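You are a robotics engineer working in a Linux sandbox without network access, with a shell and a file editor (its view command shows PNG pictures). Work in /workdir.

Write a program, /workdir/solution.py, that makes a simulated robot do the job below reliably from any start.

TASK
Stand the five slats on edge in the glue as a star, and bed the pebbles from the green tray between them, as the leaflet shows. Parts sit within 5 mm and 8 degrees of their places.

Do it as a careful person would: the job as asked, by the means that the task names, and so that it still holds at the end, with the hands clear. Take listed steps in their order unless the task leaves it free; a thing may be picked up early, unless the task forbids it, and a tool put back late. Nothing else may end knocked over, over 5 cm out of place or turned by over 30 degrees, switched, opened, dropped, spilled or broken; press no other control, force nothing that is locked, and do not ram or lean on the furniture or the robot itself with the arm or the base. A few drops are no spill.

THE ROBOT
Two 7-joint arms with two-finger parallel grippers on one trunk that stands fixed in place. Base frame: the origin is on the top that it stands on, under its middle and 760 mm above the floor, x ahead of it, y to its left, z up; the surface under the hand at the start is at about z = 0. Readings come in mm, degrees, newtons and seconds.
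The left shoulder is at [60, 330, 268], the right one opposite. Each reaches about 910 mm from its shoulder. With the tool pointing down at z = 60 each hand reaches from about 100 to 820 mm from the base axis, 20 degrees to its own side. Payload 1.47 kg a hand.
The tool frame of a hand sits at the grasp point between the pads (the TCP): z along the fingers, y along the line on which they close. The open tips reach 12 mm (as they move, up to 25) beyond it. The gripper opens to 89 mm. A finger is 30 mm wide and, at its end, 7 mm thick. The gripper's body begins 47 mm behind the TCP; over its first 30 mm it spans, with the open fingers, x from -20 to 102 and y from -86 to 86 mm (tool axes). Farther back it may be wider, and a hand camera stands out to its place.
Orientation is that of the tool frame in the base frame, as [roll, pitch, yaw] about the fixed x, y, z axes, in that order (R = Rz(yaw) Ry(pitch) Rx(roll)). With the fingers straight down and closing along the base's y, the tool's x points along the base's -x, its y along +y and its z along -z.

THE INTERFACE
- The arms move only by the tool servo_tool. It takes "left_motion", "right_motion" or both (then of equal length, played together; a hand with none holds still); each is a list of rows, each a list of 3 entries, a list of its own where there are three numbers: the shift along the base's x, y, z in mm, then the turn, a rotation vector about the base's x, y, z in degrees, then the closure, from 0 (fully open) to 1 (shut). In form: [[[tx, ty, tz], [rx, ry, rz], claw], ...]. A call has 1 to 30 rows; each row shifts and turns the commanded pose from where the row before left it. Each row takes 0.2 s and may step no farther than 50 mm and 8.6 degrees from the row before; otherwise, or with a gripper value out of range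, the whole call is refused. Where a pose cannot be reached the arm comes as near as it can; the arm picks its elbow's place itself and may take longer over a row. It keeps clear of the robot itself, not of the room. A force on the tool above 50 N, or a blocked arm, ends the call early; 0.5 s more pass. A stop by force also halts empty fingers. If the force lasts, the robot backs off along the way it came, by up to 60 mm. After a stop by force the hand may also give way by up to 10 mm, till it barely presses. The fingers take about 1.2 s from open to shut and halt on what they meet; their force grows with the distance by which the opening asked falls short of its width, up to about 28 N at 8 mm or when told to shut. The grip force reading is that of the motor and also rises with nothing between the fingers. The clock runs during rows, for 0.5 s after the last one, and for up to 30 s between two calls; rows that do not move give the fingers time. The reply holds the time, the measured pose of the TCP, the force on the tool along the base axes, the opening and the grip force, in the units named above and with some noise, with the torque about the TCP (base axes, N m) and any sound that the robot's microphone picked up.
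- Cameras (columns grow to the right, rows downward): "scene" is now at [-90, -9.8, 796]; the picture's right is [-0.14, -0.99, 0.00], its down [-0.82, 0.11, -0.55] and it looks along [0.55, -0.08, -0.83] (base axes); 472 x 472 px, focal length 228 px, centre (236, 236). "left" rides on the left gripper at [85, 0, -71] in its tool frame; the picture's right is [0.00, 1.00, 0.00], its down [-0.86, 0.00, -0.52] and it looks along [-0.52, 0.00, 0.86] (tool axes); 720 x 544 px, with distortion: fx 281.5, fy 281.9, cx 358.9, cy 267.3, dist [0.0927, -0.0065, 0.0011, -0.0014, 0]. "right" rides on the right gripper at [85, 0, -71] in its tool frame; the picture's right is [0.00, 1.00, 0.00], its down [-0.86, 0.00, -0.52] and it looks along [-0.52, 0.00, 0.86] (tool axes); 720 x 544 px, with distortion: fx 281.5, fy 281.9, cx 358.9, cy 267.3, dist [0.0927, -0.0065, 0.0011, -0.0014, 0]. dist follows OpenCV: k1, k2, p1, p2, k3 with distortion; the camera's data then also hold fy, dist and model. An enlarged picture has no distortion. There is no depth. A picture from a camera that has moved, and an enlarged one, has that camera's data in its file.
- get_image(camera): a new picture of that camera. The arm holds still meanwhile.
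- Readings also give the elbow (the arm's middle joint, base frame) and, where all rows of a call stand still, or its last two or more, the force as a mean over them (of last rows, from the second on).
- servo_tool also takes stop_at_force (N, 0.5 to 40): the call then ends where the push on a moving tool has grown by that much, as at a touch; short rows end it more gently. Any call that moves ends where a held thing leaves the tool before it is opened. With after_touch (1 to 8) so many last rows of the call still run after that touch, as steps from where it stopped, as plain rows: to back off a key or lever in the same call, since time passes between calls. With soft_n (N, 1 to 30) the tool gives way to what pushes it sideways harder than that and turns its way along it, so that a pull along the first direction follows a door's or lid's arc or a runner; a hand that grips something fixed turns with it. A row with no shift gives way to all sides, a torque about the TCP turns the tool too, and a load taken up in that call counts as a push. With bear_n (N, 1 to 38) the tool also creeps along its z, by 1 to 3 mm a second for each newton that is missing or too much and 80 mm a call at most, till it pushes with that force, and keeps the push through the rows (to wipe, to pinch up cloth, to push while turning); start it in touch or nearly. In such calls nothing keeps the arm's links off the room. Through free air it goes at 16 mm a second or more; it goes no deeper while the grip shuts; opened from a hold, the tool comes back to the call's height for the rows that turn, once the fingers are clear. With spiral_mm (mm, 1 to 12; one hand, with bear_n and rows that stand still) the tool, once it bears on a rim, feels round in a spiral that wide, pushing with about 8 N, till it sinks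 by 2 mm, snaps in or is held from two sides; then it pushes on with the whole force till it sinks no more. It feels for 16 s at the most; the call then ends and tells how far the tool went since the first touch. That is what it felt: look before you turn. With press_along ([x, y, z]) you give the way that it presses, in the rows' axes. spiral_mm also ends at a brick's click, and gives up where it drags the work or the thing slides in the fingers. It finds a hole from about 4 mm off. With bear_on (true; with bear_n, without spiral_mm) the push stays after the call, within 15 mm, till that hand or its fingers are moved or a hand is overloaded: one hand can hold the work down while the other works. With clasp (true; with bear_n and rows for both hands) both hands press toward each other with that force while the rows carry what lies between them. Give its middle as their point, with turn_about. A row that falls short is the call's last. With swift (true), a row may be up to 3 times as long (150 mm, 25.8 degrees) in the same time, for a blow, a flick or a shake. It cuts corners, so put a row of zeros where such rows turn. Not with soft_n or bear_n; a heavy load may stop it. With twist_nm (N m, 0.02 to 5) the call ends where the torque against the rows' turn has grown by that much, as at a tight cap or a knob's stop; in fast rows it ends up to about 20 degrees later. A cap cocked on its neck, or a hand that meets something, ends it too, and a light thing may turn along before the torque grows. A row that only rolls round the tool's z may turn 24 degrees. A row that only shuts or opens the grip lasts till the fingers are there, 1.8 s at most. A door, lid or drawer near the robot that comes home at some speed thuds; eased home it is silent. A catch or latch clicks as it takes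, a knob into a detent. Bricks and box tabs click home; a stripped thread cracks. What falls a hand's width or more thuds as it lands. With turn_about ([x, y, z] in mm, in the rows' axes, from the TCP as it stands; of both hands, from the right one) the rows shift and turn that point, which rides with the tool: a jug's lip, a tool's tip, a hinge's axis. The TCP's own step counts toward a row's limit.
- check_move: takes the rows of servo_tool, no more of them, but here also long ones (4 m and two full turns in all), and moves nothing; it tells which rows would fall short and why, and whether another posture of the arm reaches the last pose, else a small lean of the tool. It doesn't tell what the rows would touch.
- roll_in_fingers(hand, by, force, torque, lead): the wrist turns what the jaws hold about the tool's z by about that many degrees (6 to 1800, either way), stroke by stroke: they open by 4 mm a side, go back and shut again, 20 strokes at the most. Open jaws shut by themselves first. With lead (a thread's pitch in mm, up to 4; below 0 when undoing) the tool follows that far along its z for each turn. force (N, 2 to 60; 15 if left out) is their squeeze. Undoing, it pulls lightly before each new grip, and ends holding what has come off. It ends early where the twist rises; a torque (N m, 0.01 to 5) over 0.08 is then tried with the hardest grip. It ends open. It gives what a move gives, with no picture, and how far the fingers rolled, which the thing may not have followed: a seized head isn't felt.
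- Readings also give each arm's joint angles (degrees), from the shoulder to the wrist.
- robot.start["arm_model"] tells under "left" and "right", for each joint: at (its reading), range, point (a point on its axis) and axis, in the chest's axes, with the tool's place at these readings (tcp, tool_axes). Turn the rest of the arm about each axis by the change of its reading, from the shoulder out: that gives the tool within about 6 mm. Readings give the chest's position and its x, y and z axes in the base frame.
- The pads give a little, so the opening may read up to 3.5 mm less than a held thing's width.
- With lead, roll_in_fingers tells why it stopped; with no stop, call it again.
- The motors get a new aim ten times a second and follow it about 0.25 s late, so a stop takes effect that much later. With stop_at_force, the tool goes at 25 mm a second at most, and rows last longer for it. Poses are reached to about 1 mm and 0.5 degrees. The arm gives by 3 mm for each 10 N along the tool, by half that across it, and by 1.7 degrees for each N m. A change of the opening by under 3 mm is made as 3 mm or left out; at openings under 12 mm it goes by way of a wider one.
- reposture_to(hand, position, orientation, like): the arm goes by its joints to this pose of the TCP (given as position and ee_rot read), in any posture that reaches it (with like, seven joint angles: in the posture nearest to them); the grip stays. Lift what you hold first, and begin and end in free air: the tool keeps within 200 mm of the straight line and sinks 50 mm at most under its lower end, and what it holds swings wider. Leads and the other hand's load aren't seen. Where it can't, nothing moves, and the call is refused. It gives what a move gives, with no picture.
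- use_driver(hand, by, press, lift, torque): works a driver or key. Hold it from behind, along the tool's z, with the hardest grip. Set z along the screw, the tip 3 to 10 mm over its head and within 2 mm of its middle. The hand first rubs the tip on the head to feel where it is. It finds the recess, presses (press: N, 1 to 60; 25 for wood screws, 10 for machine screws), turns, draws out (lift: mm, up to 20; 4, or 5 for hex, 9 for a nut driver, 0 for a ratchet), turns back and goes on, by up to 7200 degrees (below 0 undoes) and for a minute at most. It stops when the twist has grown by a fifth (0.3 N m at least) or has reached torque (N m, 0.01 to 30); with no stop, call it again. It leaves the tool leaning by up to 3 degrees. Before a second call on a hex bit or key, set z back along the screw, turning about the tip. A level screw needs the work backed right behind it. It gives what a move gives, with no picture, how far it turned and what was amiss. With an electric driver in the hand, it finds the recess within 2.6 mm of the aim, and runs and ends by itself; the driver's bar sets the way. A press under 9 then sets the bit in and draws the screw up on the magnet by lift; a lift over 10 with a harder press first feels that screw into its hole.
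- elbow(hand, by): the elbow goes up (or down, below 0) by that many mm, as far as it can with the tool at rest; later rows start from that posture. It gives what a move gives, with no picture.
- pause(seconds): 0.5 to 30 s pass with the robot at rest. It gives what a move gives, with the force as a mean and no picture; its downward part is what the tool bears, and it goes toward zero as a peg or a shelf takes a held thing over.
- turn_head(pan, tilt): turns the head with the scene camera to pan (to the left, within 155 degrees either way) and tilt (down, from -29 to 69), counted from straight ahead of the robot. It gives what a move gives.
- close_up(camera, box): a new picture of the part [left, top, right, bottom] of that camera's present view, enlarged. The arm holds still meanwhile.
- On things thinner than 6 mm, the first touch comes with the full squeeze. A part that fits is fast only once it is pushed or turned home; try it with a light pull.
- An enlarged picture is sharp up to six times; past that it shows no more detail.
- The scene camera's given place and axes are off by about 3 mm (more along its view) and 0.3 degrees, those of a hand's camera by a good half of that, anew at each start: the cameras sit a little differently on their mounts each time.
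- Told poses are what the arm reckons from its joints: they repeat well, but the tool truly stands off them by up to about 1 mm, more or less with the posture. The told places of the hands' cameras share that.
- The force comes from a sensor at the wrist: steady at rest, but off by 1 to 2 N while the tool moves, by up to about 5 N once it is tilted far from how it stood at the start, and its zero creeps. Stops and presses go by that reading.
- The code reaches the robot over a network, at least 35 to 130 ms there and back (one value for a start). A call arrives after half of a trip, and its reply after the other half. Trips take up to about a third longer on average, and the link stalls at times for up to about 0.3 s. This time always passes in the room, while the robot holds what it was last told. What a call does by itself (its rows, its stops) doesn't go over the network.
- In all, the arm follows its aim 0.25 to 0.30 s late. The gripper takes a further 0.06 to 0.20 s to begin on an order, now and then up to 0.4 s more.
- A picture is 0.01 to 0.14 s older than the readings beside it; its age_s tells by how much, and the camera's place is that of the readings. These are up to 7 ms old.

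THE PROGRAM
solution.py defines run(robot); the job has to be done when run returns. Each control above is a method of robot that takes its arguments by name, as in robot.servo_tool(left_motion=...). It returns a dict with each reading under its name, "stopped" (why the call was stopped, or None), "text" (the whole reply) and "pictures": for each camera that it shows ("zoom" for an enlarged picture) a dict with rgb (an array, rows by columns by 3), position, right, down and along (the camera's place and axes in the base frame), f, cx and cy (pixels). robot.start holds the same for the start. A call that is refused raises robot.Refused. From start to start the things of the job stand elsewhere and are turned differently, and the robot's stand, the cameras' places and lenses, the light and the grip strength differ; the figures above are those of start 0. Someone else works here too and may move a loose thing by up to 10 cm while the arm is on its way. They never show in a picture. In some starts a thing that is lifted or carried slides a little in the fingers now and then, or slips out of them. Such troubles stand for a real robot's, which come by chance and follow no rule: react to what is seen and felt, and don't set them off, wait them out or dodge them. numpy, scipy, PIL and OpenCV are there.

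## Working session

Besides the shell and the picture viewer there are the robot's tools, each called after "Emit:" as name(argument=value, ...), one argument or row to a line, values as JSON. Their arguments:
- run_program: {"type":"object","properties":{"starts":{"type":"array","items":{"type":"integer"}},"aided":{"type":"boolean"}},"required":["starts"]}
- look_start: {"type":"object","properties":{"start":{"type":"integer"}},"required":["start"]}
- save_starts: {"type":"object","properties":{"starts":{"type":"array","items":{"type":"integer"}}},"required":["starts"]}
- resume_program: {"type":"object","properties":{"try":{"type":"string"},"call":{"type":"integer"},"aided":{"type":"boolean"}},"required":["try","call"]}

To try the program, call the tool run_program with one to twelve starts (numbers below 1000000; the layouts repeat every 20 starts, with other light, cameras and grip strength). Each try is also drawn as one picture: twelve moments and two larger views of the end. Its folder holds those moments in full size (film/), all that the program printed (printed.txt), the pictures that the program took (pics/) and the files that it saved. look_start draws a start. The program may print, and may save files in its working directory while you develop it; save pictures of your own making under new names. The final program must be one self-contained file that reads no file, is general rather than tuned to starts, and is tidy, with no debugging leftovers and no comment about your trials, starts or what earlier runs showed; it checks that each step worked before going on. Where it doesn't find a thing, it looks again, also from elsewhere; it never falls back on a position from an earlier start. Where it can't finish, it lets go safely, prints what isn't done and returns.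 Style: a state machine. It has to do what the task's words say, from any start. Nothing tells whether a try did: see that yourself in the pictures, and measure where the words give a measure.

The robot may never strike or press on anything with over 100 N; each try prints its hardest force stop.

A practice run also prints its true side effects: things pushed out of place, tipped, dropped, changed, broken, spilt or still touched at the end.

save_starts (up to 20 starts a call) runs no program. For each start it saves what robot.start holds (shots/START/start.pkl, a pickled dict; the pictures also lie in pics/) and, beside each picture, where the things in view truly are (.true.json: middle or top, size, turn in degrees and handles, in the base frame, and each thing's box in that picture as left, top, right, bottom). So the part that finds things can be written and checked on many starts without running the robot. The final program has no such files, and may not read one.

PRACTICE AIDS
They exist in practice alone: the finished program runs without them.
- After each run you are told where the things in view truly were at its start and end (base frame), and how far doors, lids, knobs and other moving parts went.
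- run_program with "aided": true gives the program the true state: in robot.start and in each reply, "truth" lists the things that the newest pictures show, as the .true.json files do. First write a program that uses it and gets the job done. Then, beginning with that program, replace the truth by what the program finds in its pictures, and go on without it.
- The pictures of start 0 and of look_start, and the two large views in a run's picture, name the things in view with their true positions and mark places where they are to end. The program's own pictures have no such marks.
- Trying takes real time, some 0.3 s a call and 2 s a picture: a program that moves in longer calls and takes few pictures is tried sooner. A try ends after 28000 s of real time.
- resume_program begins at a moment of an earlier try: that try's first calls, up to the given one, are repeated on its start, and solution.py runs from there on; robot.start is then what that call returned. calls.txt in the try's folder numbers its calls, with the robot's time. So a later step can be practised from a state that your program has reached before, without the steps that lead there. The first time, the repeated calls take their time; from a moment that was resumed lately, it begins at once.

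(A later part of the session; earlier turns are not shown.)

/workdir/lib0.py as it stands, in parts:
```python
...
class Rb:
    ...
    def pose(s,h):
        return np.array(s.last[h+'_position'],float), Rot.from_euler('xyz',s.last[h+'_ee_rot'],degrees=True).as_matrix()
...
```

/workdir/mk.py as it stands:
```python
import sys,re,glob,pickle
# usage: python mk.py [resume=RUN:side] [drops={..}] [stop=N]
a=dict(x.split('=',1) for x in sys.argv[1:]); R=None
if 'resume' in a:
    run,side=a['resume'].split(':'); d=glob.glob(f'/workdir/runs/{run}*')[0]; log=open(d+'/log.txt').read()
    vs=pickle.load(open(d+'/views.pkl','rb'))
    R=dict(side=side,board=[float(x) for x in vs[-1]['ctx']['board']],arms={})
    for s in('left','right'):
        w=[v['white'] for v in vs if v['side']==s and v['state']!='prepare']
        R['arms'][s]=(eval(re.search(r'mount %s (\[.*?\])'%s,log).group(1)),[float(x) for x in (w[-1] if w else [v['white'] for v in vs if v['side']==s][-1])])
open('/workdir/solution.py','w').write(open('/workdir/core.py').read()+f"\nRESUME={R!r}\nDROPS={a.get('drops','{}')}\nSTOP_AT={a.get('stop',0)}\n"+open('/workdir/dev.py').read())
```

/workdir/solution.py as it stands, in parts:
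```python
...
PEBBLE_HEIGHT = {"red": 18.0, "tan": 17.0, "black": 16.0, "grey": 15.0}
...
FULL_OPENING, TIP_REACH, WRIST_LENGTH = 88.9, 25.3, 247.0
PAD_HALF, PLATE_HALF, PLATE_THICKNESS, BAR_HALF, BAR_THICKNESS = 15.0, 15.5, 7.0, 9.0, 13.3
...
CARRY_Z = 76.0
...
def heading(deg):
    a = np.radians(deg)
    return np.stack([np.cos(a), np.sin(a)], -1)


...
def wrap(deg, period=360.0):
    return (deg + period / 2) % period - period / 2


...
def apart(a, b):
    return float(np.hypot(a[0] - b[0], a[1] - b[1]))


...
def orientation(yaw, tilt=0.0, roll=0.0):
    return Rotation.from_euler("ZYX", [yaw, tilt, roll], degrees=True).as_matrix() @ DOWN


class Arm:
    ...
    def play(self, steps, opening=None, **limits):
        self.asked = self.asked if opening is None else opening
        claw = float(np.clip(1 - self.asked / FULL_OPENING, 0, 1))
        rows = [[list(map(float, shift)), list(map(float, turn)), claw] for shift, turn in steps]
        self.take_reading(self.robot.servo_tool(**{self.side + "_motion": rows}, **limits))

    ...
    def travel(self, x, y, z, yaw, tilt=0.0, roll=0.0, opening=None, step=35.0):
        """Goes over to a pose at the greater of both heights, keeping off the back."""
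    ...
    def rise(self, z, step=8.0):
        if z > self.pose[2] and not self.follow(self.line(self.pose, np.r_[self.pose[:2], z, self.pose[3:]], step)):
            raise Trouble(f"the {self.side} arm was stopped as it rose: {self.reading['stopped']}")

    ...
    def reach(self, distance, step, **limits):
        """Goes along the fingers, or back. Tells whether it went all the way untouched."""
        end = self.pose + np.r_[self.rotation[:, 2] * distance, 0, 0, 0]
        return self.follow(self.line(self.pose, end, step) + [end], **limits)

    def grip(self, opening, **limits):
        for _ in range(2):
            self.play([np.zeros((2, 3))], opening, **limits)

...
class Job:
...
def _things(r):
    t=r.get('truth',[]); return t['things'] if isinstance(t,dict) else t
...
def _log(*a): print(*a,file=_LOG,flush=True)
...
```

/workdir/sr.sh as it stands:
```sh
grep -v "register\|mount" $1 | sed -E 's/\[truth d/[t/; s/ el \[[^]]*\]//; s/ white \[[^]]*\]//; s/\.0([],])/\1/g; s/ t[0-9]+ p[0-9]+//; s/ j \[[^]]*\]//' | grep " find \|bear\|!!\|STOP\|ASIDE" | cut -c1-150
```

Emit:
run_program(
  starts=[24,45,50,53,57,62],
  aided=true,
)

```text
start 24: the program ran to its end; ended at 1543 s after 799 calls; force stops 0; side effects: none; picture: runs/037_start24/film.png
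truly, at the start (base frame, mm): painted slat middle [312.0, 267.0, 19.0], turned -83.0 degrees; painted slat middle [317.0, 227.0, 19.0], turned -83.0 degrees; painted slat middle [322.0, 187.0, 19.0], turned -83.0 degrees; painted slat middle [326.0, 147.0, 19.0], turned -83.0 degrees; painted slat middle [331.0, 108.0, 19.0], turned -83.0 degrees; oval pebble middle [504.0, -254.0, 13.0], turned -5.0 degrees; oval pebble middle [450.0, -403.0, 13.0], turned 4.0 degrees; oval pebble middle [509.0, -402.0, 12.0], turned -11.0 degrees; oval pebble middle [395.0, -302.0, 12.0], turned -10.0 degrees; oval pebble middle [509.0, -350.0, 12.0], turned -10.0 degrees; oval pebble middle [396.0, -201.0, 12.0], turned 4.0 degrees; oval pebble middle [507.0, -202.0, 12.0], turned -23.0 degrees; oval pebble middle [393.0, -253.0, 12.0], turned -20.0 degrees; oval pebble middle [396.0, -403.0, 12.0], turned -15.0 degrees; oval pebble middle [449.0, -303.0, 12.0], turned 12.0 degrees; oval pebble middle [448.0, -253.0, 12.0], turned 16.0 degrees
truly, at the end (base frame, mm): painted slat middle [306.0, -86.0, 19.0], turned -51.0 degrees; painted slat middle [412.0, -81.0, 19.0], turned -126.0 degrees; painted slat middle [304.0, -7.0, 19.0], turned -126.0 degrees; painted slat middle [410.0, -6.0, 19.0], turned -51.0 degrees; painted slat middle [358.0, -44.0, 19.0], turned 3.0 degrees; oval pebble middle [315.0, -48.0, 17.0], turned 1.0 degrees; oval pebble middle [402.0, -45.0, 17.0], turned 1.0 degrees; oval pebble middle [434.0, -61.0, 17.0], turned -68.0 degrees; oval pebble middle [282.0, -25.0, 17.0], turned -69.0 degrees; oval pebble middle [282.0, -66.0, 17.0], turned -106.0 degrees; oval pebble middle [434.0, -23.0, 17.0], turned -109.0 degrees; oval pebble middle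 [380.0, -89.0, 16.0], turned -74.0 degrees; oval pebble middle [337.0, -90.0, 16.0], turned -103.0 degrees; oval pebble middle [313.0, -108.0, 16.0], turned -143.0 degrees; oval pebble middle [402.0, 17.0, 16.0], turned -141.0 degrees; oval pebble middle [404.0, -106.0, 16.0], turned -33.0 degrees
truly, parts that move: blower dial turns from 0 (shut) to 100 (open) degrees: 0 at the start, 0 to 0 on the way, 0 at the end
CARRY: the slat part has left the fingers
SET_DOWN: the slat part came to rest on something as it was set aside
CARRY: the red part has left the fingers
CARRY: the red part has left the fingers
The star is complete.

start 45: the program ran to its end; ended at 2867 s after 1366 calls; force stops 0; side effects: none; picture: runs/037_start45/film.png
truly, at the start (base frame, mm): painted slat middle [389.0, 255.0, 19.0], turned -92.0 degrees; painted slat middle [388.0, 215.0, 19.0], turned -92.0 degrees; painted slat middle [387.0, 175.0, 19.0], turned -92.0 degrees; painted slat middle [385.0, 135.0, 19.0], turned -92.0 degrees; painted slat middle [384.0, 95.0, 19.0], turned -92.0 degrees; oval pebble middle [504.0, -254.0, 13.0], turned -5.0 degrees; oval pebble middle [450.0, -403.0, 13.0], turned 4.0 degrees; oval pebble middle [509.0, -402.0, 12.0], turned -11.0 degrees; oval pebble middle [395.0, -302.0, 12.0], turned -10.0 degrees; oval pebble middle [509.0, -350.0, 12.0], turned -10.0 degrees; oval pebble middle [396.0, -201.0, 12.0], turned 4.0 degrees; oval pebble middle [507.0, -202.0, 12.0], turned -23.0 degrees; oval pebble middle [393.0, -253.0, 12.0], turned -20.0 degrees; oval pebble middle [396.0, -403.0, 12.0], turned -15.0 degrees; oval pebble middle [464.0, -316.0, 12.0], turned -119.0 degrees; oval pebble middle [448.0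, -253.0, 12.0], turned 16.0 degrees
truly, at the end (base frame, mm): painted slat middle [309.0, -86.0, 19.0], turned -50.0 degrees; painted slat middle [414.0, -82.0, 19.0], turned -127.0 degrees; painted slat middle [308.0, -9.0, 19.0], turned 54.0 degrees; painted slat middle [411.0, -5.0, 19.0], turned -49.0 degrees; painted slat middle [362.0, -46.0, 19.0], turned 0.0 degrees; oval pebble middle [316.0, -48.0, 17.0], turned 3.0 degrees; oval pebble middle [404.0, -44.0, 17.0], turned 2.0 degrees; oval pebble middle [287.0, -67.0, 17.0], turned -108.0 degrees; oval pebble middle [283.0, -28.0, 17.0], turned -68.0 degrees; oval pebble middle [437.0, -23.0, 17.0], turned -108.0 degrees; oval pebble middle [381.0, -2.0, 16.0], turned -102.0 degrees; oval pebble middle [383.0, -87.0, 16.0], turned -70.0 degrees; oval pebble middle [340.0, -90.0, 16.0], turned -103.0 degrees; oval pebble middle [317.0, -108.0, 16.0], turned -142.0 degrees; oval pebble middle [405.0, 17.0, 16.0], turned -141.0 degrees; oval pebble middle [408.0, -105.0, 16.0], turned -33.0 degrees
CARRY: the slat part has left the fingers
CARRY: the tan part has left the fingers
CARRY: the black part has left the fingers
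The star is complete.

start 50: the program ran to its end; ended at 2087 s after 1046 calls; force stops 0; side effects: none; picture: runs/037_start50/film.png
truly, at the start (base frame, mm): painted slat middle [356.0, 262.0, 19.0], turned -81.0 degrees; painted slat middle [362.0, 222.0, 19.0], turned -81.0 degrees; painted slat middle [369.0, 183.0, 19.0], turned -81.0 degrees; painted slat middle [375.0, 143.0, 19.0], turned -81.0 degrees; painted slat middle [382.0, 104.0, 19.0], turned -81.0 degrees; oval pebble middle [504.0, -254.0, 13.0], turned -5.0 degrees; oval pebble middle [450.0, -403.0, 13.0], turned 4.0 degrees; oval pebble middle [509.0, -402.0, 12.0], turned -11.0 degrees; oval pebble middle [395.0, -302.0, 12.0], turned -10.0 degrees; oval pebble middle [509.0, -349.0, 12.0], turned -10.0 degrees; oval pebble middle [396.0, -201.0, 12.0], turned 4.0 degrees; oval pebble middle [508.0, -202.0, 12.0], turned -23.0 degrees; oval pebble middle [393.0, -253.0, 12.0], turned -20.0 degrees; oval pebble middle [396.0, -403.0, 12.0], turned -15.0 degrees; oval pebble middle [449.0, -303.0, 12.0], turned 12.0 degrees; oval pebble middle [448.0, -253.0, 12.0], turned 16.0 degrees
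truly, at the end (base frame, mm): painted slat middle [313.0, -94.0, 19.0], turned 133.0 degrees; painted slat middle [417.0, -83.0, 19.0], turned -123.0 degrees; painted slat middle [307.0, -18.0, 19.0], turned 58.0 degrees; painted slat middle [411.0, -8.0, 19.0], turned -47.0 degrees; painted slat middle [361.0, -52.0, 19.0], turned 6.0 degrees; oval pebble middle [406.0, -47.0, 17.0], turned 5.0 degrees; oval pebble middle [319.0, -55.0, 17.0], turned 6.0 degrees; oval pebble middle [289.0, -76.0, 17.0], turned -103.0 degrees; oval pebble middle [286.0, -38.0, 17.0], turned -65.0 degrees; oval pebble middle [346.0, -97.0, 16.0], turned -100.0 degrees; oval pebble middle [389.0, -92.0, 16.0], turned -71.0 degrees; oval pebble middle [379.0, -5.0, 16.0], turned -100.0 degrees; oval pebble middle [322.0, -118.0, 16.0], turned -138.0 degrees; oval pebble middle [402.0, 15.0, 16.0], turned -137.0 degrees; oval pebble middle [413.0, -107.0, 16.0], turned -29.0 degrees; speckled round pebble middle [313.0, -443.0, 10.0], turned -109.0 degrees
CARRY: the slat part has left the fingers
PICK: a finger met something beside the slat part
SET_DOWN: the slat part came to rest 8 mm above the glue
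STAND_UP: it found no way there; nothing moved
CARRY: the red part has left the fingers
CARRY: the red part has left the fingers
The star is complete.

start 53: the program ran to its end; ended at 1635 s after 835 calls; force stops 0; side effects: none; picture: runs/037_start53/film.png
truly, at the start (base frame, mm): painted slat middle [423.0, 259.0, 19.0], turned -115.0 degrees; painted slat middle [405.0, 223.0, 19.0], turned -115.0 degrees; painted slat middle [388.0, 187.0, 19.0], turned -115.0 degrees; painted slat middle [371.0, 151.0, 19.0], turned -115.0 degrees; painted slat middle [354.0, 115.0, 19.0], turned -115.0 degrees; oval pebble middle [504.0, -254.0, 13.0], turned -5.0 degrees; oval pebble middle [450.0, -403.0, 13.0], turned 4.0 degrees; oval pebble middle [509.0, -402.0, 12.0], turned -11.0 degrees; oval pebble middle [395.0, -302.0, 12.0], turned -10.0 degrees; oval pebble middle [509.0, -350.0, 12.0], turned -10.0 degrees; oval pebble middle [396.0, -201.0, 12.0], turned 4.0 degrees; oval pebble middle [507.0, -202.0, 12.0], turned -23.0 degrees; oval pebble middle [393.0, -253.0, 12.0], turned -20.0 degrees; oval pebble middle [396.0, -403.0, 12.0], turned -15.0 degrees; oval pebble middle [442.0, -292.0, 12.0], turned -1.0 degrees; oval pebble middle [448.0, -253.0, 12.0], turned 16.0 degrees
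truly, at the end (base frame, mm): painted slat middle [308.0, -84.0, 19.0], turned 130.0 degrees; painted slat middle [412.0, -81.0, 19.0], turned -126.0 degrees; painted slat middle [306.0, -6.0, 19.0], turned -126.0 degrees; painted slat middle [411.0, -4.0, 19.0], turned 130.0 degrees; painted slat middle [358.0, -43.0, 19.0], turned -179.0 degrees; oval pebble middle [403.0, -43.0, 17.0], turned 1.0 degrees; oval pebble middle [316.0, -47.0, 17.0], turned 2.0 degrees; oval pebble middle [284.0, -65.0, 17.0], turned -108.0 degrees; oval pebble middle [284.0, -26.0, 17.0], turned -69.0 degrees; oval pebble middle [437.0, -59.0, 17.0], turned -66.0 degrees; oval pebble middle [435.0, -21.0, 17.0], turned -109.0 degrees; oval pebble middle [340.0, -88.0, 16.0], turned -103.0 degrees; oval pebble middle [382.0, -87.0, 16.0], turned -74.0 degrees; oval pebble middle [337.0, 0.0, 16.0], turned -72.0 degrees; oval pebble middle [315.0, -106.0, 16.0], turned -142.0 degrees; oval pebble middle [407.0, -104.0, 16.0], turned -34.0 degrees
CARRY: the slat part has left the fingers
CARRY: the grey part has left the fingers
CARRY: the grey part has left the fingers
PICK: a finger met something beside the grey part
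PICK: a finger met something beside the grey part
PICK: a finger met something beside the grey part
PICK: a finger met something beside the grey part
PICK: a finger met something beside the grey part
The star is complete.

start 57: the program ran to its end; ended at 2976 s after 1381 calls; force stops 0; side effects: none; picture: runs/037_start57/film.png
truly, at the start (base frame, mm): painted slat middle [330.0, 257.0, 19.0], turned -76.0 degrees; painted slat middle [340.0, 218.0, 19.0], turned -76.0 degrees; painted slat middle [349.0, 179.0, 19.0], turned -76.0 degrees; painted slat middle [358.0, 140.0, 19.0], turned -76.0 degrees; painted slat middle [368.0, 101.0, 19.0], turned -76.0 degrees; oval pebble middle [504.0, -254.0, 13.0], turned -5.0 degrees; oval pebble middle [450.0, -403.0, 13.0], turned 4.0 degrees; oval pebble middle [509.0, -402.0, 12.0], turned -11.0 degrees; oval pebble middle [395.0, -302.0, 12.0], turned -10.0 degrees; oval pebble middle [509.0, -350.0, 12.0], turned -10.0 degrees; oval pebble middle [396.0, -201.0, 12.0], turned 4.0 degrees; oval pebble middle [507.0, -202.0, 12.0], turned -23.0 degrees; oval pebble middle [393.0, -253.0, 12.0], turned -20.0 degrees; oval pebble middle [396.0, -403.0, 12.0], turned -15.0 degrees; oval pebble middle [449.0, -303.0, 12.0], turned 12.0 degrees; oval pebble middle [448.0, -253.0, 12.0], turned 16.0 degrees
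truly, at the end (base frame, mm): painted slat middle [307.0, -83.0, 19.0], turned -50.0 degrees; painted slat middle [411.0, -82.0, 19.0], turned -126.0 degrees; painted slat middle [304.0, -8.0, 19.0], turned -126.0 degrees; painted slat middle [358.0, -43.0, 19.0], turned 2.0 degrees; painted slat middle [410.0, -5.0, 19.0], turned -50.0 degrees; oval pebble middle [401.0, -44.0, 17.0], turned 2.0 degrees; oval pebble middle [315.0, -46.0, 17.0], turned 3.0 degrees; oval pebble middle [283.0, -26.0, 17.0], turned -69.0 degrees; oval pebble middle [165.0, -35.0, 8.0], turned 31.0 degrees; oval pebble middle [433.0, -22.0, 17.0], turned -104.0 degrees; oval pebble middle [507.0, -202.0, 12.0], turned -23.0 degrees; oval pebble middle [393.0, -253.0, 12.0], turned -20.0 degrees; oval pebble middle [396.0, -403.0, 12.0], turned -15.0 degrees; oval pebble middle [447.0, -300.0, 12.0], turned 12.0 degrees; oval pebble middle [448.0, -253.0, 12.0], turned 16.0 degrees; oval pebble middle [452.0, -202.0, 12.0], turned 19.0 degrees
CARRY: the slat part has left the fingers
CARRY: the tan part has left the fingers
Not done: the tan part at [75.0, -20.0] on the board.
Not done: the tan part at [-75.0, -20.0] on the board.
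Not done: the black part at [20.0, 43.0] on the board.
Not done: the black part at [-20.0, 43.0] on the board.
Not done: the black part at [20.0, -43.0] on the board.
Not done: the black part at [-20.0, -43.0] on the board.
Not done: the grey part at [46.0, 61.0] on the board.
Not done: the grey part at [-46.0, 61.0] on the board.
Not done: the grey part at [46.0, -61.0] on the board.
Not done: the grey part at [-46.0, -61.0] on the board.

start 62: the program ran to its end; ended at 1733 s after 889 calls; force stops 0; side effects: none; picture: runs/037_start62/film.png
truly, at the start (base frame, mm): painted slat middle [308.0, 251.0, 19.0], turned -58.0 degrees; painted slat middle [329.0, 217.0, 19.0], turned -58.0 degrees; painted slat middle [350.0, 183.0, 19.0], turned -58.0 degrees; painted slat middle [371.0, 149.0, 19.0], turned -58.0 degrees; painted slat middle [392.0, 115.0, 19.0], turned -58.0 degrees; oval pebble middle [504.0, -254.0, 13.0], turned -5.0 degrees; oval pebble middle [450.0, -403.0, 13.0], turned 4.0 degrees; oval pebble middle [509.0, -402.0, 12.0], turned -11.0 degrees; oval pebble middle [395.0, -302.0, 12.0], turned -10.0 degrees; oval pebble middle [509.0, -350.0, 12.0], turned -10.0 degrees; oval pebble middle [396.0, -201.0, 12.0], turned 4.0 degrees; oval pebble middle [507.0, -202.0, 12.0], turned -23.0 degrees; oval pebble middle [393.0, -253.0, 12.0], turned -20.0 degrees; oval pebble middle [396.0, -403.0, 12.0], turned -15.0 degrees; oval pebble middle [449.0, -303.0, 12.0], turned 12.0 degrees; oval pebble middle [448.0, -253.0, 12.0], turned 16.0 degrees
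truly, at the end (base frame, mm): painted slat middle [410.0, -55.0, 19.0], turned -116.0 degrees; painted slat middle [293.0, -2.0, 19.0], turned -116.0 degrees; painted slat middle [393.0, 21.0, 19.0], turned -40.0 degrees; painted slat middle [351.0, -28.0, 19.0], turned 11.0 degrees; painted slat middle [308.0, -77.0, 19.0], turned -40.0 degrees; oval pebble middle [281.0, -63.0, 17.0], turned -93.0 degrees; oval pebble middle [273.0, -24.0, 17.0], turned -57.0 degrees; oval pebble middle [422.0, 9.0, 17.0], turned -99.0 degrees; oval pebble middle [340.0, -76.0, 16.0], turned -93.0 degrees; oval pebble middle [365.0, 19.0, 16.0], turned -95.0 degrees; oval pebble middle [382.0, 42.0, 16.0], turned -130.0 degrees; oval pebble middle [320.0, -98.0, 16.0], turned -131.0 degrees; speckled round pebble middle [313.0, -443.0, 10.0], turned -109.0 degrees; large speckled angular pebble middle [312.0, -470.0, 9.0], turned 99.0 degrees; small veined angular pebble middle [323.0, -458.0, 7.0], turned -66.0 degrees; round pebble middle [318.0, -422.0, 8.0], turned 173.0 degrees
CARRY: the slat part has left the fingers
CARRY: the black part has left the fingers
PICK: the fingers closed to 0.0 mm on a width of 20.7 mm
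PICK: the fingers closed to 0.0 mm on a width of 20.7 mm
CARRY: the grey part has left the fingers
The star is complete.
```

```bash
cd /workdir; sh sr.sh runs/037_start57/log.txt | sed -n '/tan part has left/,$p' | sed -E 's/ of [0-9]+ \[t \[[^]]*\]//; s/\([0-9.]+\) //' | head -50
```

```text
!! CARRY: the tan part has left the fingers
307 find tan [469.2, -312.3, 0] 4.0 True z 12.0 dyaw -54 tilt 174]
307 plan tan grasp [-3.3, 2.2, 145] w 24.2 4.5 4.0 cost 0.9 to ASIDE shift [169.9, -84.6, 55.4] room 50.0
328 find tan [170.8, -84.1, 0] 0.0 True z 8.0 dyaw 2 tilt 177]
      bear [171.4, -91.5, 41.2, 94.1, 5.1, -0] -> [168.5, -50.1, 31.5, 94.1, 5.1, -0] [-0.4, 0.7, -0.1] op 17.8
341 find tan [172, -81.2, 0] 0.0 True z 8.0 dyaw -1 tilt 177]
      bear [173, -87.2, 42.7, 90.6, 7.1, 0.1] -> [173.3, -46.9, 30.7, 90.6, 7.1, 0.1] [-0.3, 0.6, 0.2] op 15.2
355 find tan [174.7, -79, 0] 0.0 True z 8.0 dyaw -2 tilt 177]
      bear [175, -87.3, 40.6, 89.8, 3.1, 0.1] -> [175.9, -45, 38.2, 89.8, 2.8, 0] [0.4, 1.7, 3.8] op 19.2
368 find tan [177.4, -73.4, 0] 0.0 True z 8.0 dyaw 13 tilt 177]
      bear [178.6, -81.5, 41.2, 105, 5, -0.2] -> [168.3, -42.5, 32.1, 104.9, 5, -0.2] [-0.4, 0.3, -0.2] op 17.8
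381 find tan [177.5, -70.2, 0] 0.0 True z 8.0 dyaw 17 tilt 177]
      bear [180.1, -75.8, 42.3, 109.5, 7.1, 0.2] -> [166.4, -37.8, 32.5, 109.5, 7.2, 0.2] [-0.3, 0.5, 0] op 14.8
394 find tan [178.8, -68.6, 0] 0.0 True z 8.0 dyaw 18 tilt 177]
      bear [181.2, -76.3, 40.6, 110.1, 3, -0.3] -> [167.4, -37.6, 35.4, 110.1, 3, -0.2] [0.1, 0.7, -0.1] op 19.2
407 find tan [179, -65.2, 0] 0.0 True z 8.0 dyaw 21 tilt 177]
      bear [183.4, -73.5, 41.9, 113.1, 5, -0.2] -> [166.9, -34.6, 34.6, 113, 5, -0.2] [-0.2, 0.7, -0.3] op 18.5
420 find tan [179.9, -62.9, 0] 0.0 True z 8.0 dyaw 25 tilt 177]
      bear [183.1, -68.7, 41.9, 117.3, 7.2, 0.3] -> [164.1, -33.1, 31.2, 117.3, 7.3, 0.2] [-0.2, 0.4, -0.3] op 15.2
433 find tan [180.9, -62.9, 0] 0.0 True z 8.0 dyaw 28 tilt 177]
      bear [185.8, -70.3, 40.6, 120.5, 2.9, 0] -> [163.7, -34.6, 40.8, 120.4, 3.2, -0] [0, -2.2, 6.4] op 20.4
447 find tan [176.1, -50.2, 0] 0.0 True z 9.0 dyaw 45 tilt 146]
447 plan tan grasp [-0.5, 0.5, 225] w 24.0 4.5 4.0 cost 0.0 to ASIDE shift [170, -85.1, -47.6] room 50.0
468 find tan [169.8, -84.3, 0] 0.0 True z 9.0 dyaw -3 tilt 146]
      bear [170.8, -91.7, 43.2, 91.8, 4.8, -0] -> [171, -50.1, 39.3, 91.8, 4.8, -0] [-0.2, 0.7, -0.2] op 18.1
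481 find tan [172.9, -73.2, 0] 0.0 True z 8.0 dyaw 7 tilt 177]
      bear [174.1, -80.2, 42.4, 99.6, 7.2, 0.1] -> [169.1, -40.2, 26.9, 99.6, 7.2, 0.1] [-0.4, 0.9, 0.4] op 15.2
494 find tan [175.6, -74, 0] 0.0 True z 8.0 dyaw 6 tilt 177]
      bear [177.3, -83.1, 40.5, 98.2, 2.8, -0] -> [171, -40.8, 37.9, 98.2, 2.9, -0.1] [-0.1, 0.8, 0.1] op 19.2
507 find tan [176.3, -69.7, 0] 0.0 True z 8.0 dyaw -1 tilt 177]
      bear [176.3, -77.1, 41.3, 90.8, 5.1, -0.1] -> [176.9, -35.5, 33.1, 90.9, 5.1, -0.1] [0, 0.7, -0.2] op 17.8
521 find tan [178, -66, 0] 0.0 True z 8.0 dyaw -1 tilt 177]
      bear [179, -73, 42.8, 90.4, 7.2, -0.2] -> [178.8, -33.3, 27.8, 90.3, 6.9, -0.2] [-0.4, 0.9, -0.1] op 15.5
534 find tan [181.1, -65.6, 0] 0.0 True z 8.0 dyaw -1 tilt 177]
      bear [181.2, -73.8, 40.4, 90.4, 3, 0.3] -> [181.9, -32.7, 37, 90.3, 3.1, 0.2] [0.3, 1.4, 1.7] op 19.2
547 find tan [179.5, -63.5, 0] 0.0 True z 8.0 dyaw 3 tilt 177]
      bear [180, -70.6, 41.1, 94.6, 4.9, -0.2] -> [177.3, -30, 30.7, 94.5, 4.9, -0.2] [-0.4, 0.6, -0.3] op 17.8
560 find tan [181.1, -61.3, 0] 0.0 True z 8.0 dyaw -2 tilt 177]
      bear [180.1, -67.4, 41.9, 89.4, 7.1, 0] -> [180.3, -27.2, 29.8, 89.3, 7.1, 0] [-0.2, 0.8, -0.2] op 14.8
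574 find tan [181.4, -59.9, 0] 0.0 True z 8.0 dyaw -5 tilt 177]
      bear [180.5, -68.3, 40.5, 87, 2.8, -0] -> [183.8, -27.1, 40.4, 86.8, 2.8, 0.1] [0, 0.7, 0.8] op 20.0
587 find tan [185.9, -42.4, 0] 0.0 True z 8.0 dyaw 35 tilt 177]
      bear [190.1, -47.7, 40.8, 127, 4.9, 0.1] -> [165, -14.6, 33, 127.1, 4.8, 0] [0, 0.7, -0.1] op 17.0
600 find tan [186.2, -39.5, 0] 0.0 True z 8.0 dyaw 37 tilt 177]
      bear [191.5, -44.7, 42.9, 128.9, 7.2, -0.3] -> [166.4, -12.8, 30.6, 128.9, 7.2, -0.3] [-0.4, 1.1, -0.2] op 15.2
613 find tan [188.4, -36.5, 0] 0.0 True z 8.0 dyaw 39 tilt 177]
613 plan tan grasp [-0.3, 0.3, 40] w 23.8 4.5 4.0 cost 0.0 to ASIDE shift [169.8, -84.8, -39.1] room 50.0
636 find tan [169, -84.1, 0] 0.0 True z 8.0 dyaw 0 tilt 177]
      bear [169.3, -92.8, 40.1, 91.3, 2.9, -0.1] -> [169, -51.3, 36.8, 91.3, 2.8, -0.1] [-0.3, 0.6, -0.1] op 19.2
649 find tan [170.8, -79.5, 0] 0.0 True z 8.0 dyaw -6 tilt 177]
```

```bash
cd /workdir && sh sr.sh runs/037_start45/log.txt | sed -n '/tan part has left/,$p' | grep -v bear | sed -E 's/ of [0-9]+ \[t \[[^]]*\]//; s/\([0-9.]+\) //' | cut -c1-110 | head -90
```

```text
!! CARRY: the tan part has left the fingers
369 find tan [390, -367.2, 0] 4.0 True z 14.0 dyaw -4 tilt 124]
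369 plan tan grasp [6.5, 7.6, 230] w 26.8 4.5 4.0 cost 2.7 to ASIDE shift [170.7, -87.2, 3.4] room 50.0
392 find tan [171.6, -84.8, 0] 0.0 True z 9.0 dyaw 0 tilt 149]
405 find tan [172.6, -79.7, 0] 0.0 True z 8.0 dyaw -3 tilt 177]
419 find tan [172.6, -79.7, 0] 0.0 True z 8.0 dyaw -2 tilt 177]
432 find tan [171.9, -73, 0] 0.0 True z 8.0 dyaw -18 tilt 177]
445 find tan [175.9, -65.7, 0] 0.0 True z 8.0 dyaw -19 tilt 177]
459 find tan [178.6, -66.2, 0] 0.0 True z 8.0 dyaw -21 tilt 177]
472 find tan [186.6, -50.3, 0] 0.0 True z 8.0 dyaw -11 tilt 177]
485 find tan [187.1, -48.1, 0] 0.0 True z 8.0 dyaw -10 tilt 177]
498 find tan [187.6, -48.4, 0] 0.0 True z 8.0 dyaw -12 tilt 177]
512 find tan [187.4, -47.2, 0] 0.0 True z 8.0 dyaw 0 tilt 177]
525 find tan [189.9, -46.2, 0] 0.0 True z 8.0 dyaw -2 tilt 177]
525 plan tan grasp [0, 0.4, 0] w 23.8 4.5 4.0 cost 0.0 to ASIDE shift [170.9, -87.7, 2.3] room 50.0
549 find tan [170.9, -88.1, 0] 0.0 True z 8.0 dyaw 0 tilt 177]
564 find tan [170.3, -87.6, 0] 0.0 True z 8.0 dyaw -3 tilt 177]
577 find tan [168.7, -81.8, 0] 0.0 True z 8.0 dyaw -14 tilt 177]
590 find tan [171.6, -76.8, 0] 0.0 True z 8.0 dyaw -15 tilt 177]
603 find tan [171.9, -76.2, 0] 0.0 True z 8.0 dyaw -13 tilt 177]
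616 find tan [179.7, -53, 0] 0.0 True z 8.0 dyaw -5 tilt 177]
630 find tan [181.7, -47.4, 0] 0.0 True z 8.0 dyaw -3 tilt 177]
643 find tan [181.8, -45.6, 0] 0.0 True z 8.0 dyaw -3 tilt 177]
656 find tan [181.1, -41, 0] 0.0 True z 8.0 dyaw -14 tilt 177]
669 find tan [182.1, -41.2, 0] 0.0 True z 8.0 dyaw -15 tilt 177]
682 find tan [183.5, -39.6, 0] 0.0 True z 8.0 dyaw -10 tilt 177]
695 find tan [187.6, -36.1, 0] 0.0 True z 8.0 dyaw -15 tilt 177]
695 plan tan grasp [0.1, 0.2, 345] w 23.8 4.5 4.0 cost 0.0 to ASIDE shift [171.3, -87.2, 15.2] room 50.0
717 find tan [170.9, -87.4, 0] 0.0 True z 8.0 dyaw 0 tilt 177]
730 find tan [172.6, -84.5, 0] 0.0 True z 8.0 dyaw 3 tilt 177]
743 find tan [174.4, -83.5, 0] 0.0 True z 8.0 dyaw 3 tilt 177]
756 find tan [174.9, -78.1, 0] 0.0 True z 8.0 dyaw -9 tilt 177]
770 find tan [179, -70.3, 0] 0.0 True z 8.0 dyaw -18 tilt 177]
783 find tan [179.9, -68.4, 0] 0.0 True z 8.0 dyaw -23 tilt 177]
796 find tan [188.6, -49.2, 0] 0.0 True z 8.0 dyaw -12 tilt 177]
796 plan tan grasp [0, 0.2, 170] w 23.8 4.5 4.0 cost 0.0 to ASIDE shift [171.2, -87.5, 12] room 50.0
817 find tan [171.7, -88.6, 0] 0.0 True z 8.0 dyaw 0 tilt 177]
831 find tan [173.9, -85.3, 0] 0.0 True z 8.0 dyaw 3 tilt 177]
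844 find tan [175.7, -82.4, 0] 0.0 True z 8.0 dyaw 0 tilt 177]
857 find tan [178.3, -79.9, 0] 0.0 True z 8.0 dyaw 8 tilt 177]
870 find tan [178.2, -75.7, 0] 0.0 True z 8.0 dyaw 10 tilt 177]
883 find tan [177.1, -76.7, 0] 0.0 True z 8.0 dyaw 11 tilt 177]
896 find tan [173.8, -54, 0] 0.0 True z 8.0 dyaw 21 tilt 177]
909 find tan [172.2, -45.1, 0] 0.0 True z 8.0 dyaw 36 tilt 177]
923 find tan [172.4, -40.5, 0] 0.0 True z 8.0 dyaw 34 tilt 177]
936 find tan [168, -35.6, 0] 0.0 True z 8.0 dyaw 22 tilt 177]
949 find tan [167.6, -33.8, 0] 0.0 True z 8.0 dyaw 23 tilt 177]
962 find tan [169.1, -35.1, 0] 0.0 True z 8.0 dyaw 26 tilt 177]
975 find tan [149.6, -2.6, 45.2] 0.0 True z 8.0 dyaw -0 tilt 0]
1000 find black [393, -253.6, -20.4] 4.0 True z 12.0 dyaw 0 tilt 0]
1024 find black [507.6, -203, -23.2] 4.0 True z 12.0 dyaw 0 tilt 0]
1024 plan black grasp [-0.4, -10, 270] w 26.2 4.5 4.0 cost 6.4 to ASIDE shift [450.2, -362.1, -23.2] room 8.2
1047 find black [463.4, -316.4, -118.4] 4.0 True z 12.0 dyaw -1 tilt 0]
1072 find black [450.4, -361.6, -23.7] 4.0 True z 12.0 dyaw -0 tilt 0]
1097 find black [396.5, -403.1, -14.5] 4.0 True z 12.0 dyaw -1 tilt 0]
1097 plan black grasp [-0.4, 0, 270] w 26.2 4.5 4.0 cost 6.8 to ASIDE shift [466.2, -362.1, -14.5] room 24.1
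1121 find black [467.1, -362.2, -14.3] 4.0 True z 12.0 dyaw -1 tilt 0]
!! CARRY: the black part has left the fingers
1139 find black [342.8, -6.2, -50] 8.3 True z 16.0 dyaw -0 tilt 0]
1139 plan slat grasp [0, 0, 0] w 8.0 15.0 3.0 cost 9.4 to ASIDE shift [232, -50, 92] room 23.8
1157 find black [342.8, -6.3, -50.1] 8.3 True z 16.0 dyaw 0 tilt 0]
1157 plan black grasp [-4.2, -9.1, 245] w 25.4 4.5 4.0 cost 1.6 to ASIDE shift [467, -362.1, -95.1] room 24.0
1185 find slat [231.4, -48.5, 91.4] 0.0 True z 11.0 dyaw 1 tilt 0]
1214 find black [466.9, -362.3, -94.6] 4.0 True z 12.0 dyaw -0 tilt 0]
1239 find grey [451.3, -202.5, 17.8] 4.0 True z 12.0 dyaw 1 tilt 0]
1265 find grey [448.1, -253.4, 15.4] 4.0 True z 12.0 dyaw 1 tilt 0]
1290 find grey [506.7, -303, 15.2] 4.0 True z 16.0 dyaw -85 tilt 0]
1315 find grey [403.4, -349.9, -11.2] 4.0 True z 16.0 dyaw -131 tilt 0]
!! The star is complete.
```

```bash
cd /workdir && cat > tmp/exp.py <<'EOF'

def _exp_roll(s):
    arm, pebble = s.arm, s.part
    def tr():
        r=s.robot.get_image(camera=arm.side); T=[t for t in _things(r) if 'pebble' in t['name']]
        t=min(T,key=lambda t:apart(t['centre'],pos[0]),default=None)
        if t is None or apart(t['centre'],pos[0])>40: return None
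        pos[0]=t['centre']; pos[1]=t['yaw']; return t['centre'],t['yaw'],t.get('tilt')
    pos=[pebble.pose[:2],0]
    height = PEBBLE_HEIGHT[pebble.kind]
    for turn in (90,270):
      for tilt,op,force in EXP:
        way = s.board[2] + turn + wrap(pos[1]+4-s.board[2],180)
        top = np.append(np.array(pos[0][:2]), height)
        start = top + orientation(way, tilt) @ (PAD_HALF - 6, 0, -TIP_REACH - 20)
        arm.travel(*start, way, tilt, opening=op)
        arm.reach(32.0, 2.0, stop_at_force=2.5)
        a=tr(); z=arm.pose[2]
        arm.play([np.zeros((2,3))]*3+[(np.r_[1.5*heading(way),0],np.zeros(3))]*10, bear_n=force, bear_on=True)
        b=tr(); F=arm.reading[arm.side+'_force']; o=arm.opening
        arm.play([(np.r_[-1.5*heading(way),0],np.zeros(3))]*(9 if b and b[2]<160 else 1), bear_n=force, bear_on=True)
        arm.reach(-3.0, 1.5); arm.grip(40); arm.rise(CARRY_Z)
        _log('EXP',turn,tilt,op,force,'z %.1f'%z,a,'->',b,F,o,'end',tr())
    raise SystemExit
Job.roll=_exp_roll
EXP=[(0,18,5.0),(0,20,5.0),(3,20,5.0),(0,22,5.0),(3,22,5.0),(-3,20,5.0),(0,23,5.0),(-3,14,5.0),(0,20,2.5),(0,20,10.0)]
EOF
python mk.py resume=037_start57:right 'drops={"leads":[("tan",(170,-80))]}' && cat tmp/exp.py >> solution.py
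```

```text
(no output)
```

Emit:
resume_program(
  try="037_start57",
  call=328,
  aided=true,
)

```text
start 57: the program ran to its end; ended at 1326 s after 453 calls; force stops 0; side effects: none; picture: runs/038_start57/film.png
truly, at the start (base frame, mm): painted slat middle [330.0, 257.0, 19.0], turned -76.0 degrees; painted slat middle [340.0, 218.0, 19.0], turned -76.0 degrees; painted slat middle [349.0, 179.0, 19.0], turned -76.0 degrees; painted slat middle [358.0, 140.0, 19.0], turned -76.0 degrees; painted slat middle [368.0, 101.0, 19.0], turned -76.0 degrees; oval pebble middle [504.0, -254.0, 13.0], turned -5.0 degrees; oval pebble middle [450.0, -403.0, 13.0], turned 4.0 degrees; oval pebble middle [509.0, -402.0, 12.0], turned -11.0 degrees; oval pebble middle [395.0, -302.0, 12.0], turned -10.0 degrees; oval pebble middle [509.0, -350.0, 12.0], turned -10.0 degrees; oval pebble middle [396.0, -201.0, 12.0], turned 4.0 degrees; oval pebble middle [507.0, -202.0, 12.0], turned -23.0 degrees; oval pebble middle [393.0, -253.0, 12.0], turned -20.0 degrees; oval pebble middle [396.0, -403.0, 12.0], turned -15.0 degrees; oval pebble middle [449.0, -303.0, 12.0], turned 12.0 degrees; oval pebble middle [448.0, -253.0, 12.0], turned 16.0 degrees
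truly, at the end (base frame, mm): painted slat middle [307.0, -83.0, 19.0], turned -50.0 degrees; painted slat middle [411.0, -82.0, 19.0], turned -126.0 degrees; painted slat middle [304.0, -8.0, 19.0], turned -126.0 degrees; painted slat middle [358.0, -43.0, 19.0], turned 2.0 degrees; oval pebble middle [315.0, -46.0, 17.0], turned 3.0 degrees; oval pebble middle [283.0, -26.0, 17.0], turned -69.0 degrees; oval pebble middle [189.0, -40.0, 8.0], turned -9.0 degrees; oval pebble middle [393.0, -253.0, 12.0], turned -20.0 degrees; oval pebble middle [447.0, -300.0, 12.0], turned 12.0 degrees; oval pebble middle [448.0, -253.0, 12.0], turned 16.0 degrees; oval pebble middle [507.0, -303.0, 12.0], turned 16.0 degrees; oval pebble middle [452.0, -202.0, 12.0], turned 19.0 degrees; paper sheet middle [350.0, -50.0, 0.0], its own corners [[202.0, 55.0, 0.0], [202.0, -155.0, 1.0], [499.0, -155.0, 1.0], [499.0, 55.0, 0.0]], 100% lying open; glued panel middle [357.0, -42.0, 4.0], turned -88.0 degrees; glue brush middle [240.0, -213.0, 4.0], turned 38.0 degrees; lid middle [480.0, 450.0, 46.0], turned -90.0 degrees
ROLL: the right arm was stopped as it rose: None
```

```bash
cd /workdir && grep "EXP\|!!" runs/038_start57/log.txt | sed 's/\.0\([],]\)/\1/g'
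```

```text
EXP 90 0 18 5.0 z 40.4 ([170, -84, 8], 2, 179) -> ([170, -79, 8], 2, 177) [-0.4, 0.4, 2] 18.1 end ([170, -79, 8], 1, 177)
EXP 90 0 20 5.0 z 39.9 ([170, -79, 8], 1, 179) -> ([170, -68, 9], 1, 172) [-1, -2.4, 6] 20.4 end ([170, -69, 8], 1, 177)
EXP 90 3 20 5.0 z 40.3 ([171, -69, 8], 1, 178) -> ([169, -64, 10], 3, 153) [-0.1, -0.4, 4] 20.4 end ([172, -68, 8], -6, 177)
EXP 90 0 22 5.0 z 39.4 ([172, -68, 8], -7, 178) -> ([172, -63, 10], -3, 157) [-1.1, -1, 3.7] 22.6 end ([171, -72, 9], -25, 146)
EXP 90 3 22 5.0 z 40.5 ([171, -72, 9], -25, 145) -> ([174, -66, 9], -19, 173) [1.6, -0.7, 3.2] 23.3 end ([174, -66, 8], -21, 177)
EXP 90 -3 20 5.0 z 39.2 ([174, -66, 8], -22, 178) -> ([178, -52, 8], -22, 178) [-1.3, -1.4, 5.7] 20.7 end ([178, -53, 8], -22, 177)
EXP 90 0 23 5.0 z 38.2 ([178, -53, 8], -22, 174) -> ([184, -49, 9], -31, 160) [-2.3, -0.9, 12] 15.5 end ([181, -48, 8], -30, 177)
EXP 90 -3 14 5.0 z 40.6 ([181, -48, 8], -30, 177) -> ([184, -42, 9], -31, 161) [-1.1, -0.9, 4.1] 14.1 end ([182, -45, 8], -32, 177)
EXP 90 0 20 2.5 z 39.5 ([182, -45, 8], -32, 179) -> ([184, -43, 8], -32, 177) [-0.3, 0.1, 0] 20.0 end ([183, -43, 8], -33, 177)
EXP 90 0 20 10.0 z 39.8 ([183, -43, 8], -33, 178) -> ([186, -38, 9], -44, 162) [-1, -4.4, 14.9] 21.1 end ([185, -40, 8], -42, 177)
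EXP 270 0 18 5.0 z 40.7 ([185, -40, 8], -42, 176) -> ([181, -46, 10], -38, 137) [2.5, 0.6, 7] 18.5 end ([184, -41, 8], -42, 177)
EXP 270 0 20 5.0 z 39.7 ([184, -41, 8], -43, 178) -> ([180, -46, 9], -40, 138) [1.2, 1.2, 6.1] 21.1 end ([187, -42, 8], -18, 177)
EXP 270 3 20 5.0 z 40.4 ([187, -42, 8], -18, 179) -> ([182, -46, 9], -15, 146) [-1.7, 2.3, 5.1] 20.4 end ([188, -42, 8], -6, 177)
EXP 270 0 22 5.0 z 39.0 ([189, -42, 8], -6, 177) -> ([189, -42, 8], -6, 171) [1.1, 0.9, 1] 20.0 end ([187, -40, 8], -17, 177)
EXP 270 3 22 5.0 z 39.2 ([187, -40, 8], -17, 172) -> ([186, -43, 9], -8, 159) [-0.2, 1.4, -0.3] 24.1 end ([188, -40, 8], 0, 177)
EXP 270 -3 20 5.0 z 39.2 ([188, -39, 8], 0, 179) -> ([189, -47, 9], 2, 135) [-1.2, 1.5, 4.8] 21.1 end ([188, -40, 8], 2, 177)
!! ROLL: the right arm was stopped as it rose: None
EXP 90 0 18 5.0 z 41.2 ([170, -85, 9], -4, 146) -> ([169, -78, 9], 4, 171) [-1.5, -0.7, 6.8] 20.0 end ([170, -79, 8], 3, 177)
EXP 90 0 20 5.0 z 39.8 ([170, -79, 8], 3, 179) -> ([169, -65, 8], 3, 177) [0.4, -1.7, 5] 20.0 end ([169, -65, 8], 2, 177)
EXP 90 3 20 5.0 z 40.1 ([170, -65, 8], 2, 178) -> ([170, -62, 9], 0, 163) [1.3, -1.3, 5.4] 20.7 end ([169, -64, 8], 2, 177)
EXP 90 0 22 5.0 z 39.1 ([169, -64, 8], 2, 175) -> ([168, -54, 10], -7, 159) [-0.4, -0.8, 2.9] 23.3 end ([168, -58, 8], -1, 177)
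EXP 90 3 22 5.0 z 39.8 ([168, -58, 8], -1, 178) -> ([168, -53, 8], -10, 178) [-1.4, 0, 5.2] 15.9 end ([168, -53, 8], -10, 177)
EXP 90 -3 20 5.0 z 39.4 ([168, -53, 8], -11, 178) -> ([170, -39, 8], -11, 179) [-0.5, -1.5, 5.8] 20.0 end ([170, -39, 8], -11, 177)
EXP 90 0 23 5.0 z 38.5 ([170, -39, 8], -12, 173) -> ([169, -40, 9], -17, 146) [-0.3, 1.1, -0.2] 30.3 end ([176, -40, 8], -35, 177)
EXP 90 -3 14 5.0 z 40.6 ([176, -40, 8], -35, 177) -> ([180, -33, 9], -36, 160) [-1.1, -1.7, 5.4] 14.8 end ([179, -35, 8], -36, 177)
EXP 90 0 20 2.5 z 39.8 ([179, -36, 8], -37, 178) -> ([181, -33, 9], -36, 173) [-1.2, -0.1, 4.2] 20.7 end ([181, -34, 8], -36, 177)
EXP 90 0 20 10.0 z 39.8 ([181, -34, 8], -36, 178) -> ([186, -26, 8], -38, 178) [-1.3, -0.7, 4] 25.9 end ([188, -26, 8], -43, 177)
EXP 270 0 18 5.0 z 40.7 ([188, -26, 8], -42, 177) -> ([184, -31, 9], -39, 139) [1.7, 1.3, 6.4] 18.5 end ([187, -26, 8], -43, 177)
EXP 270 0 20 5.0 z 39.8 ([187, -27, 8], -44, 178) -> ([183, -32, 9], -40, 138) [1.2, 0.9, 5.9] 20.7 end ([187, -28, 8], -44, 177)
EXP 270 3 20 5.0 z 40.4 ([187, -28, 8], -44, 179) -> ([181, -29, 9], -41, 149) [-1.4, 2.6, 5.6] 25.9 end ([189, -28, 8], -34, 177)
EXP 270 0 22 5.0 z 38.8 ([190, -29, 8], -34, 173) -> ([187, -31, 9], -36, 160) [0.6, -0.2, 10.3] 25.2 end ([191, -31, 8], -46, 177)
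EXP 270 3 22 5.0 z 39.8 ([191, -31, 8], -47, 177) -> ([189, -35, 9], -32, 155) [1.1, -0.7, 9.5] 21.8 end ([190, -31, 8], -29, 177)
EXP 270 -3 20 5.0 z 39.3 ([191, -31, 8], -29, 176) -> ([187, -39, 10], -23, 140) [1.4, 2, 6.4] 20.4 end ([189, -33, 8], -29, 177)
EXP 270 0 23 5.0 z 38.3 ([190, -34, 8], -30, 173) -> ([187, -39, 8], -18, 172) [0.8, 1.4, -0.2] 25.2 end ([187, -37, 8], -10, 177)
EXP 270 -3 14 5.0 z 40.7 ([187, -37, 8], -10, 179) -> ([186, -44, 9], -9, 139) [-1.5, 2.6, 7.1] 14.4 end ([188, -38, 8], -10, 177)
EXP 270 0 20 2.5 z 39.8 ([188, -38, 8], -10, 179) -> ([187, -45, 9], -10, 132) [-1.4, 1.7, 4.5] 21.1 end ([188, -38, 8], -9, 177)
EXP 270 0 20 10.0 z 39.7 ([188, -38, 8], -10, 178) -> ([188, -45, 9], -9, 141) [-1.9, 2.4, 9.9] 21.5 end ([189, -40, 8], -9, 177)
```

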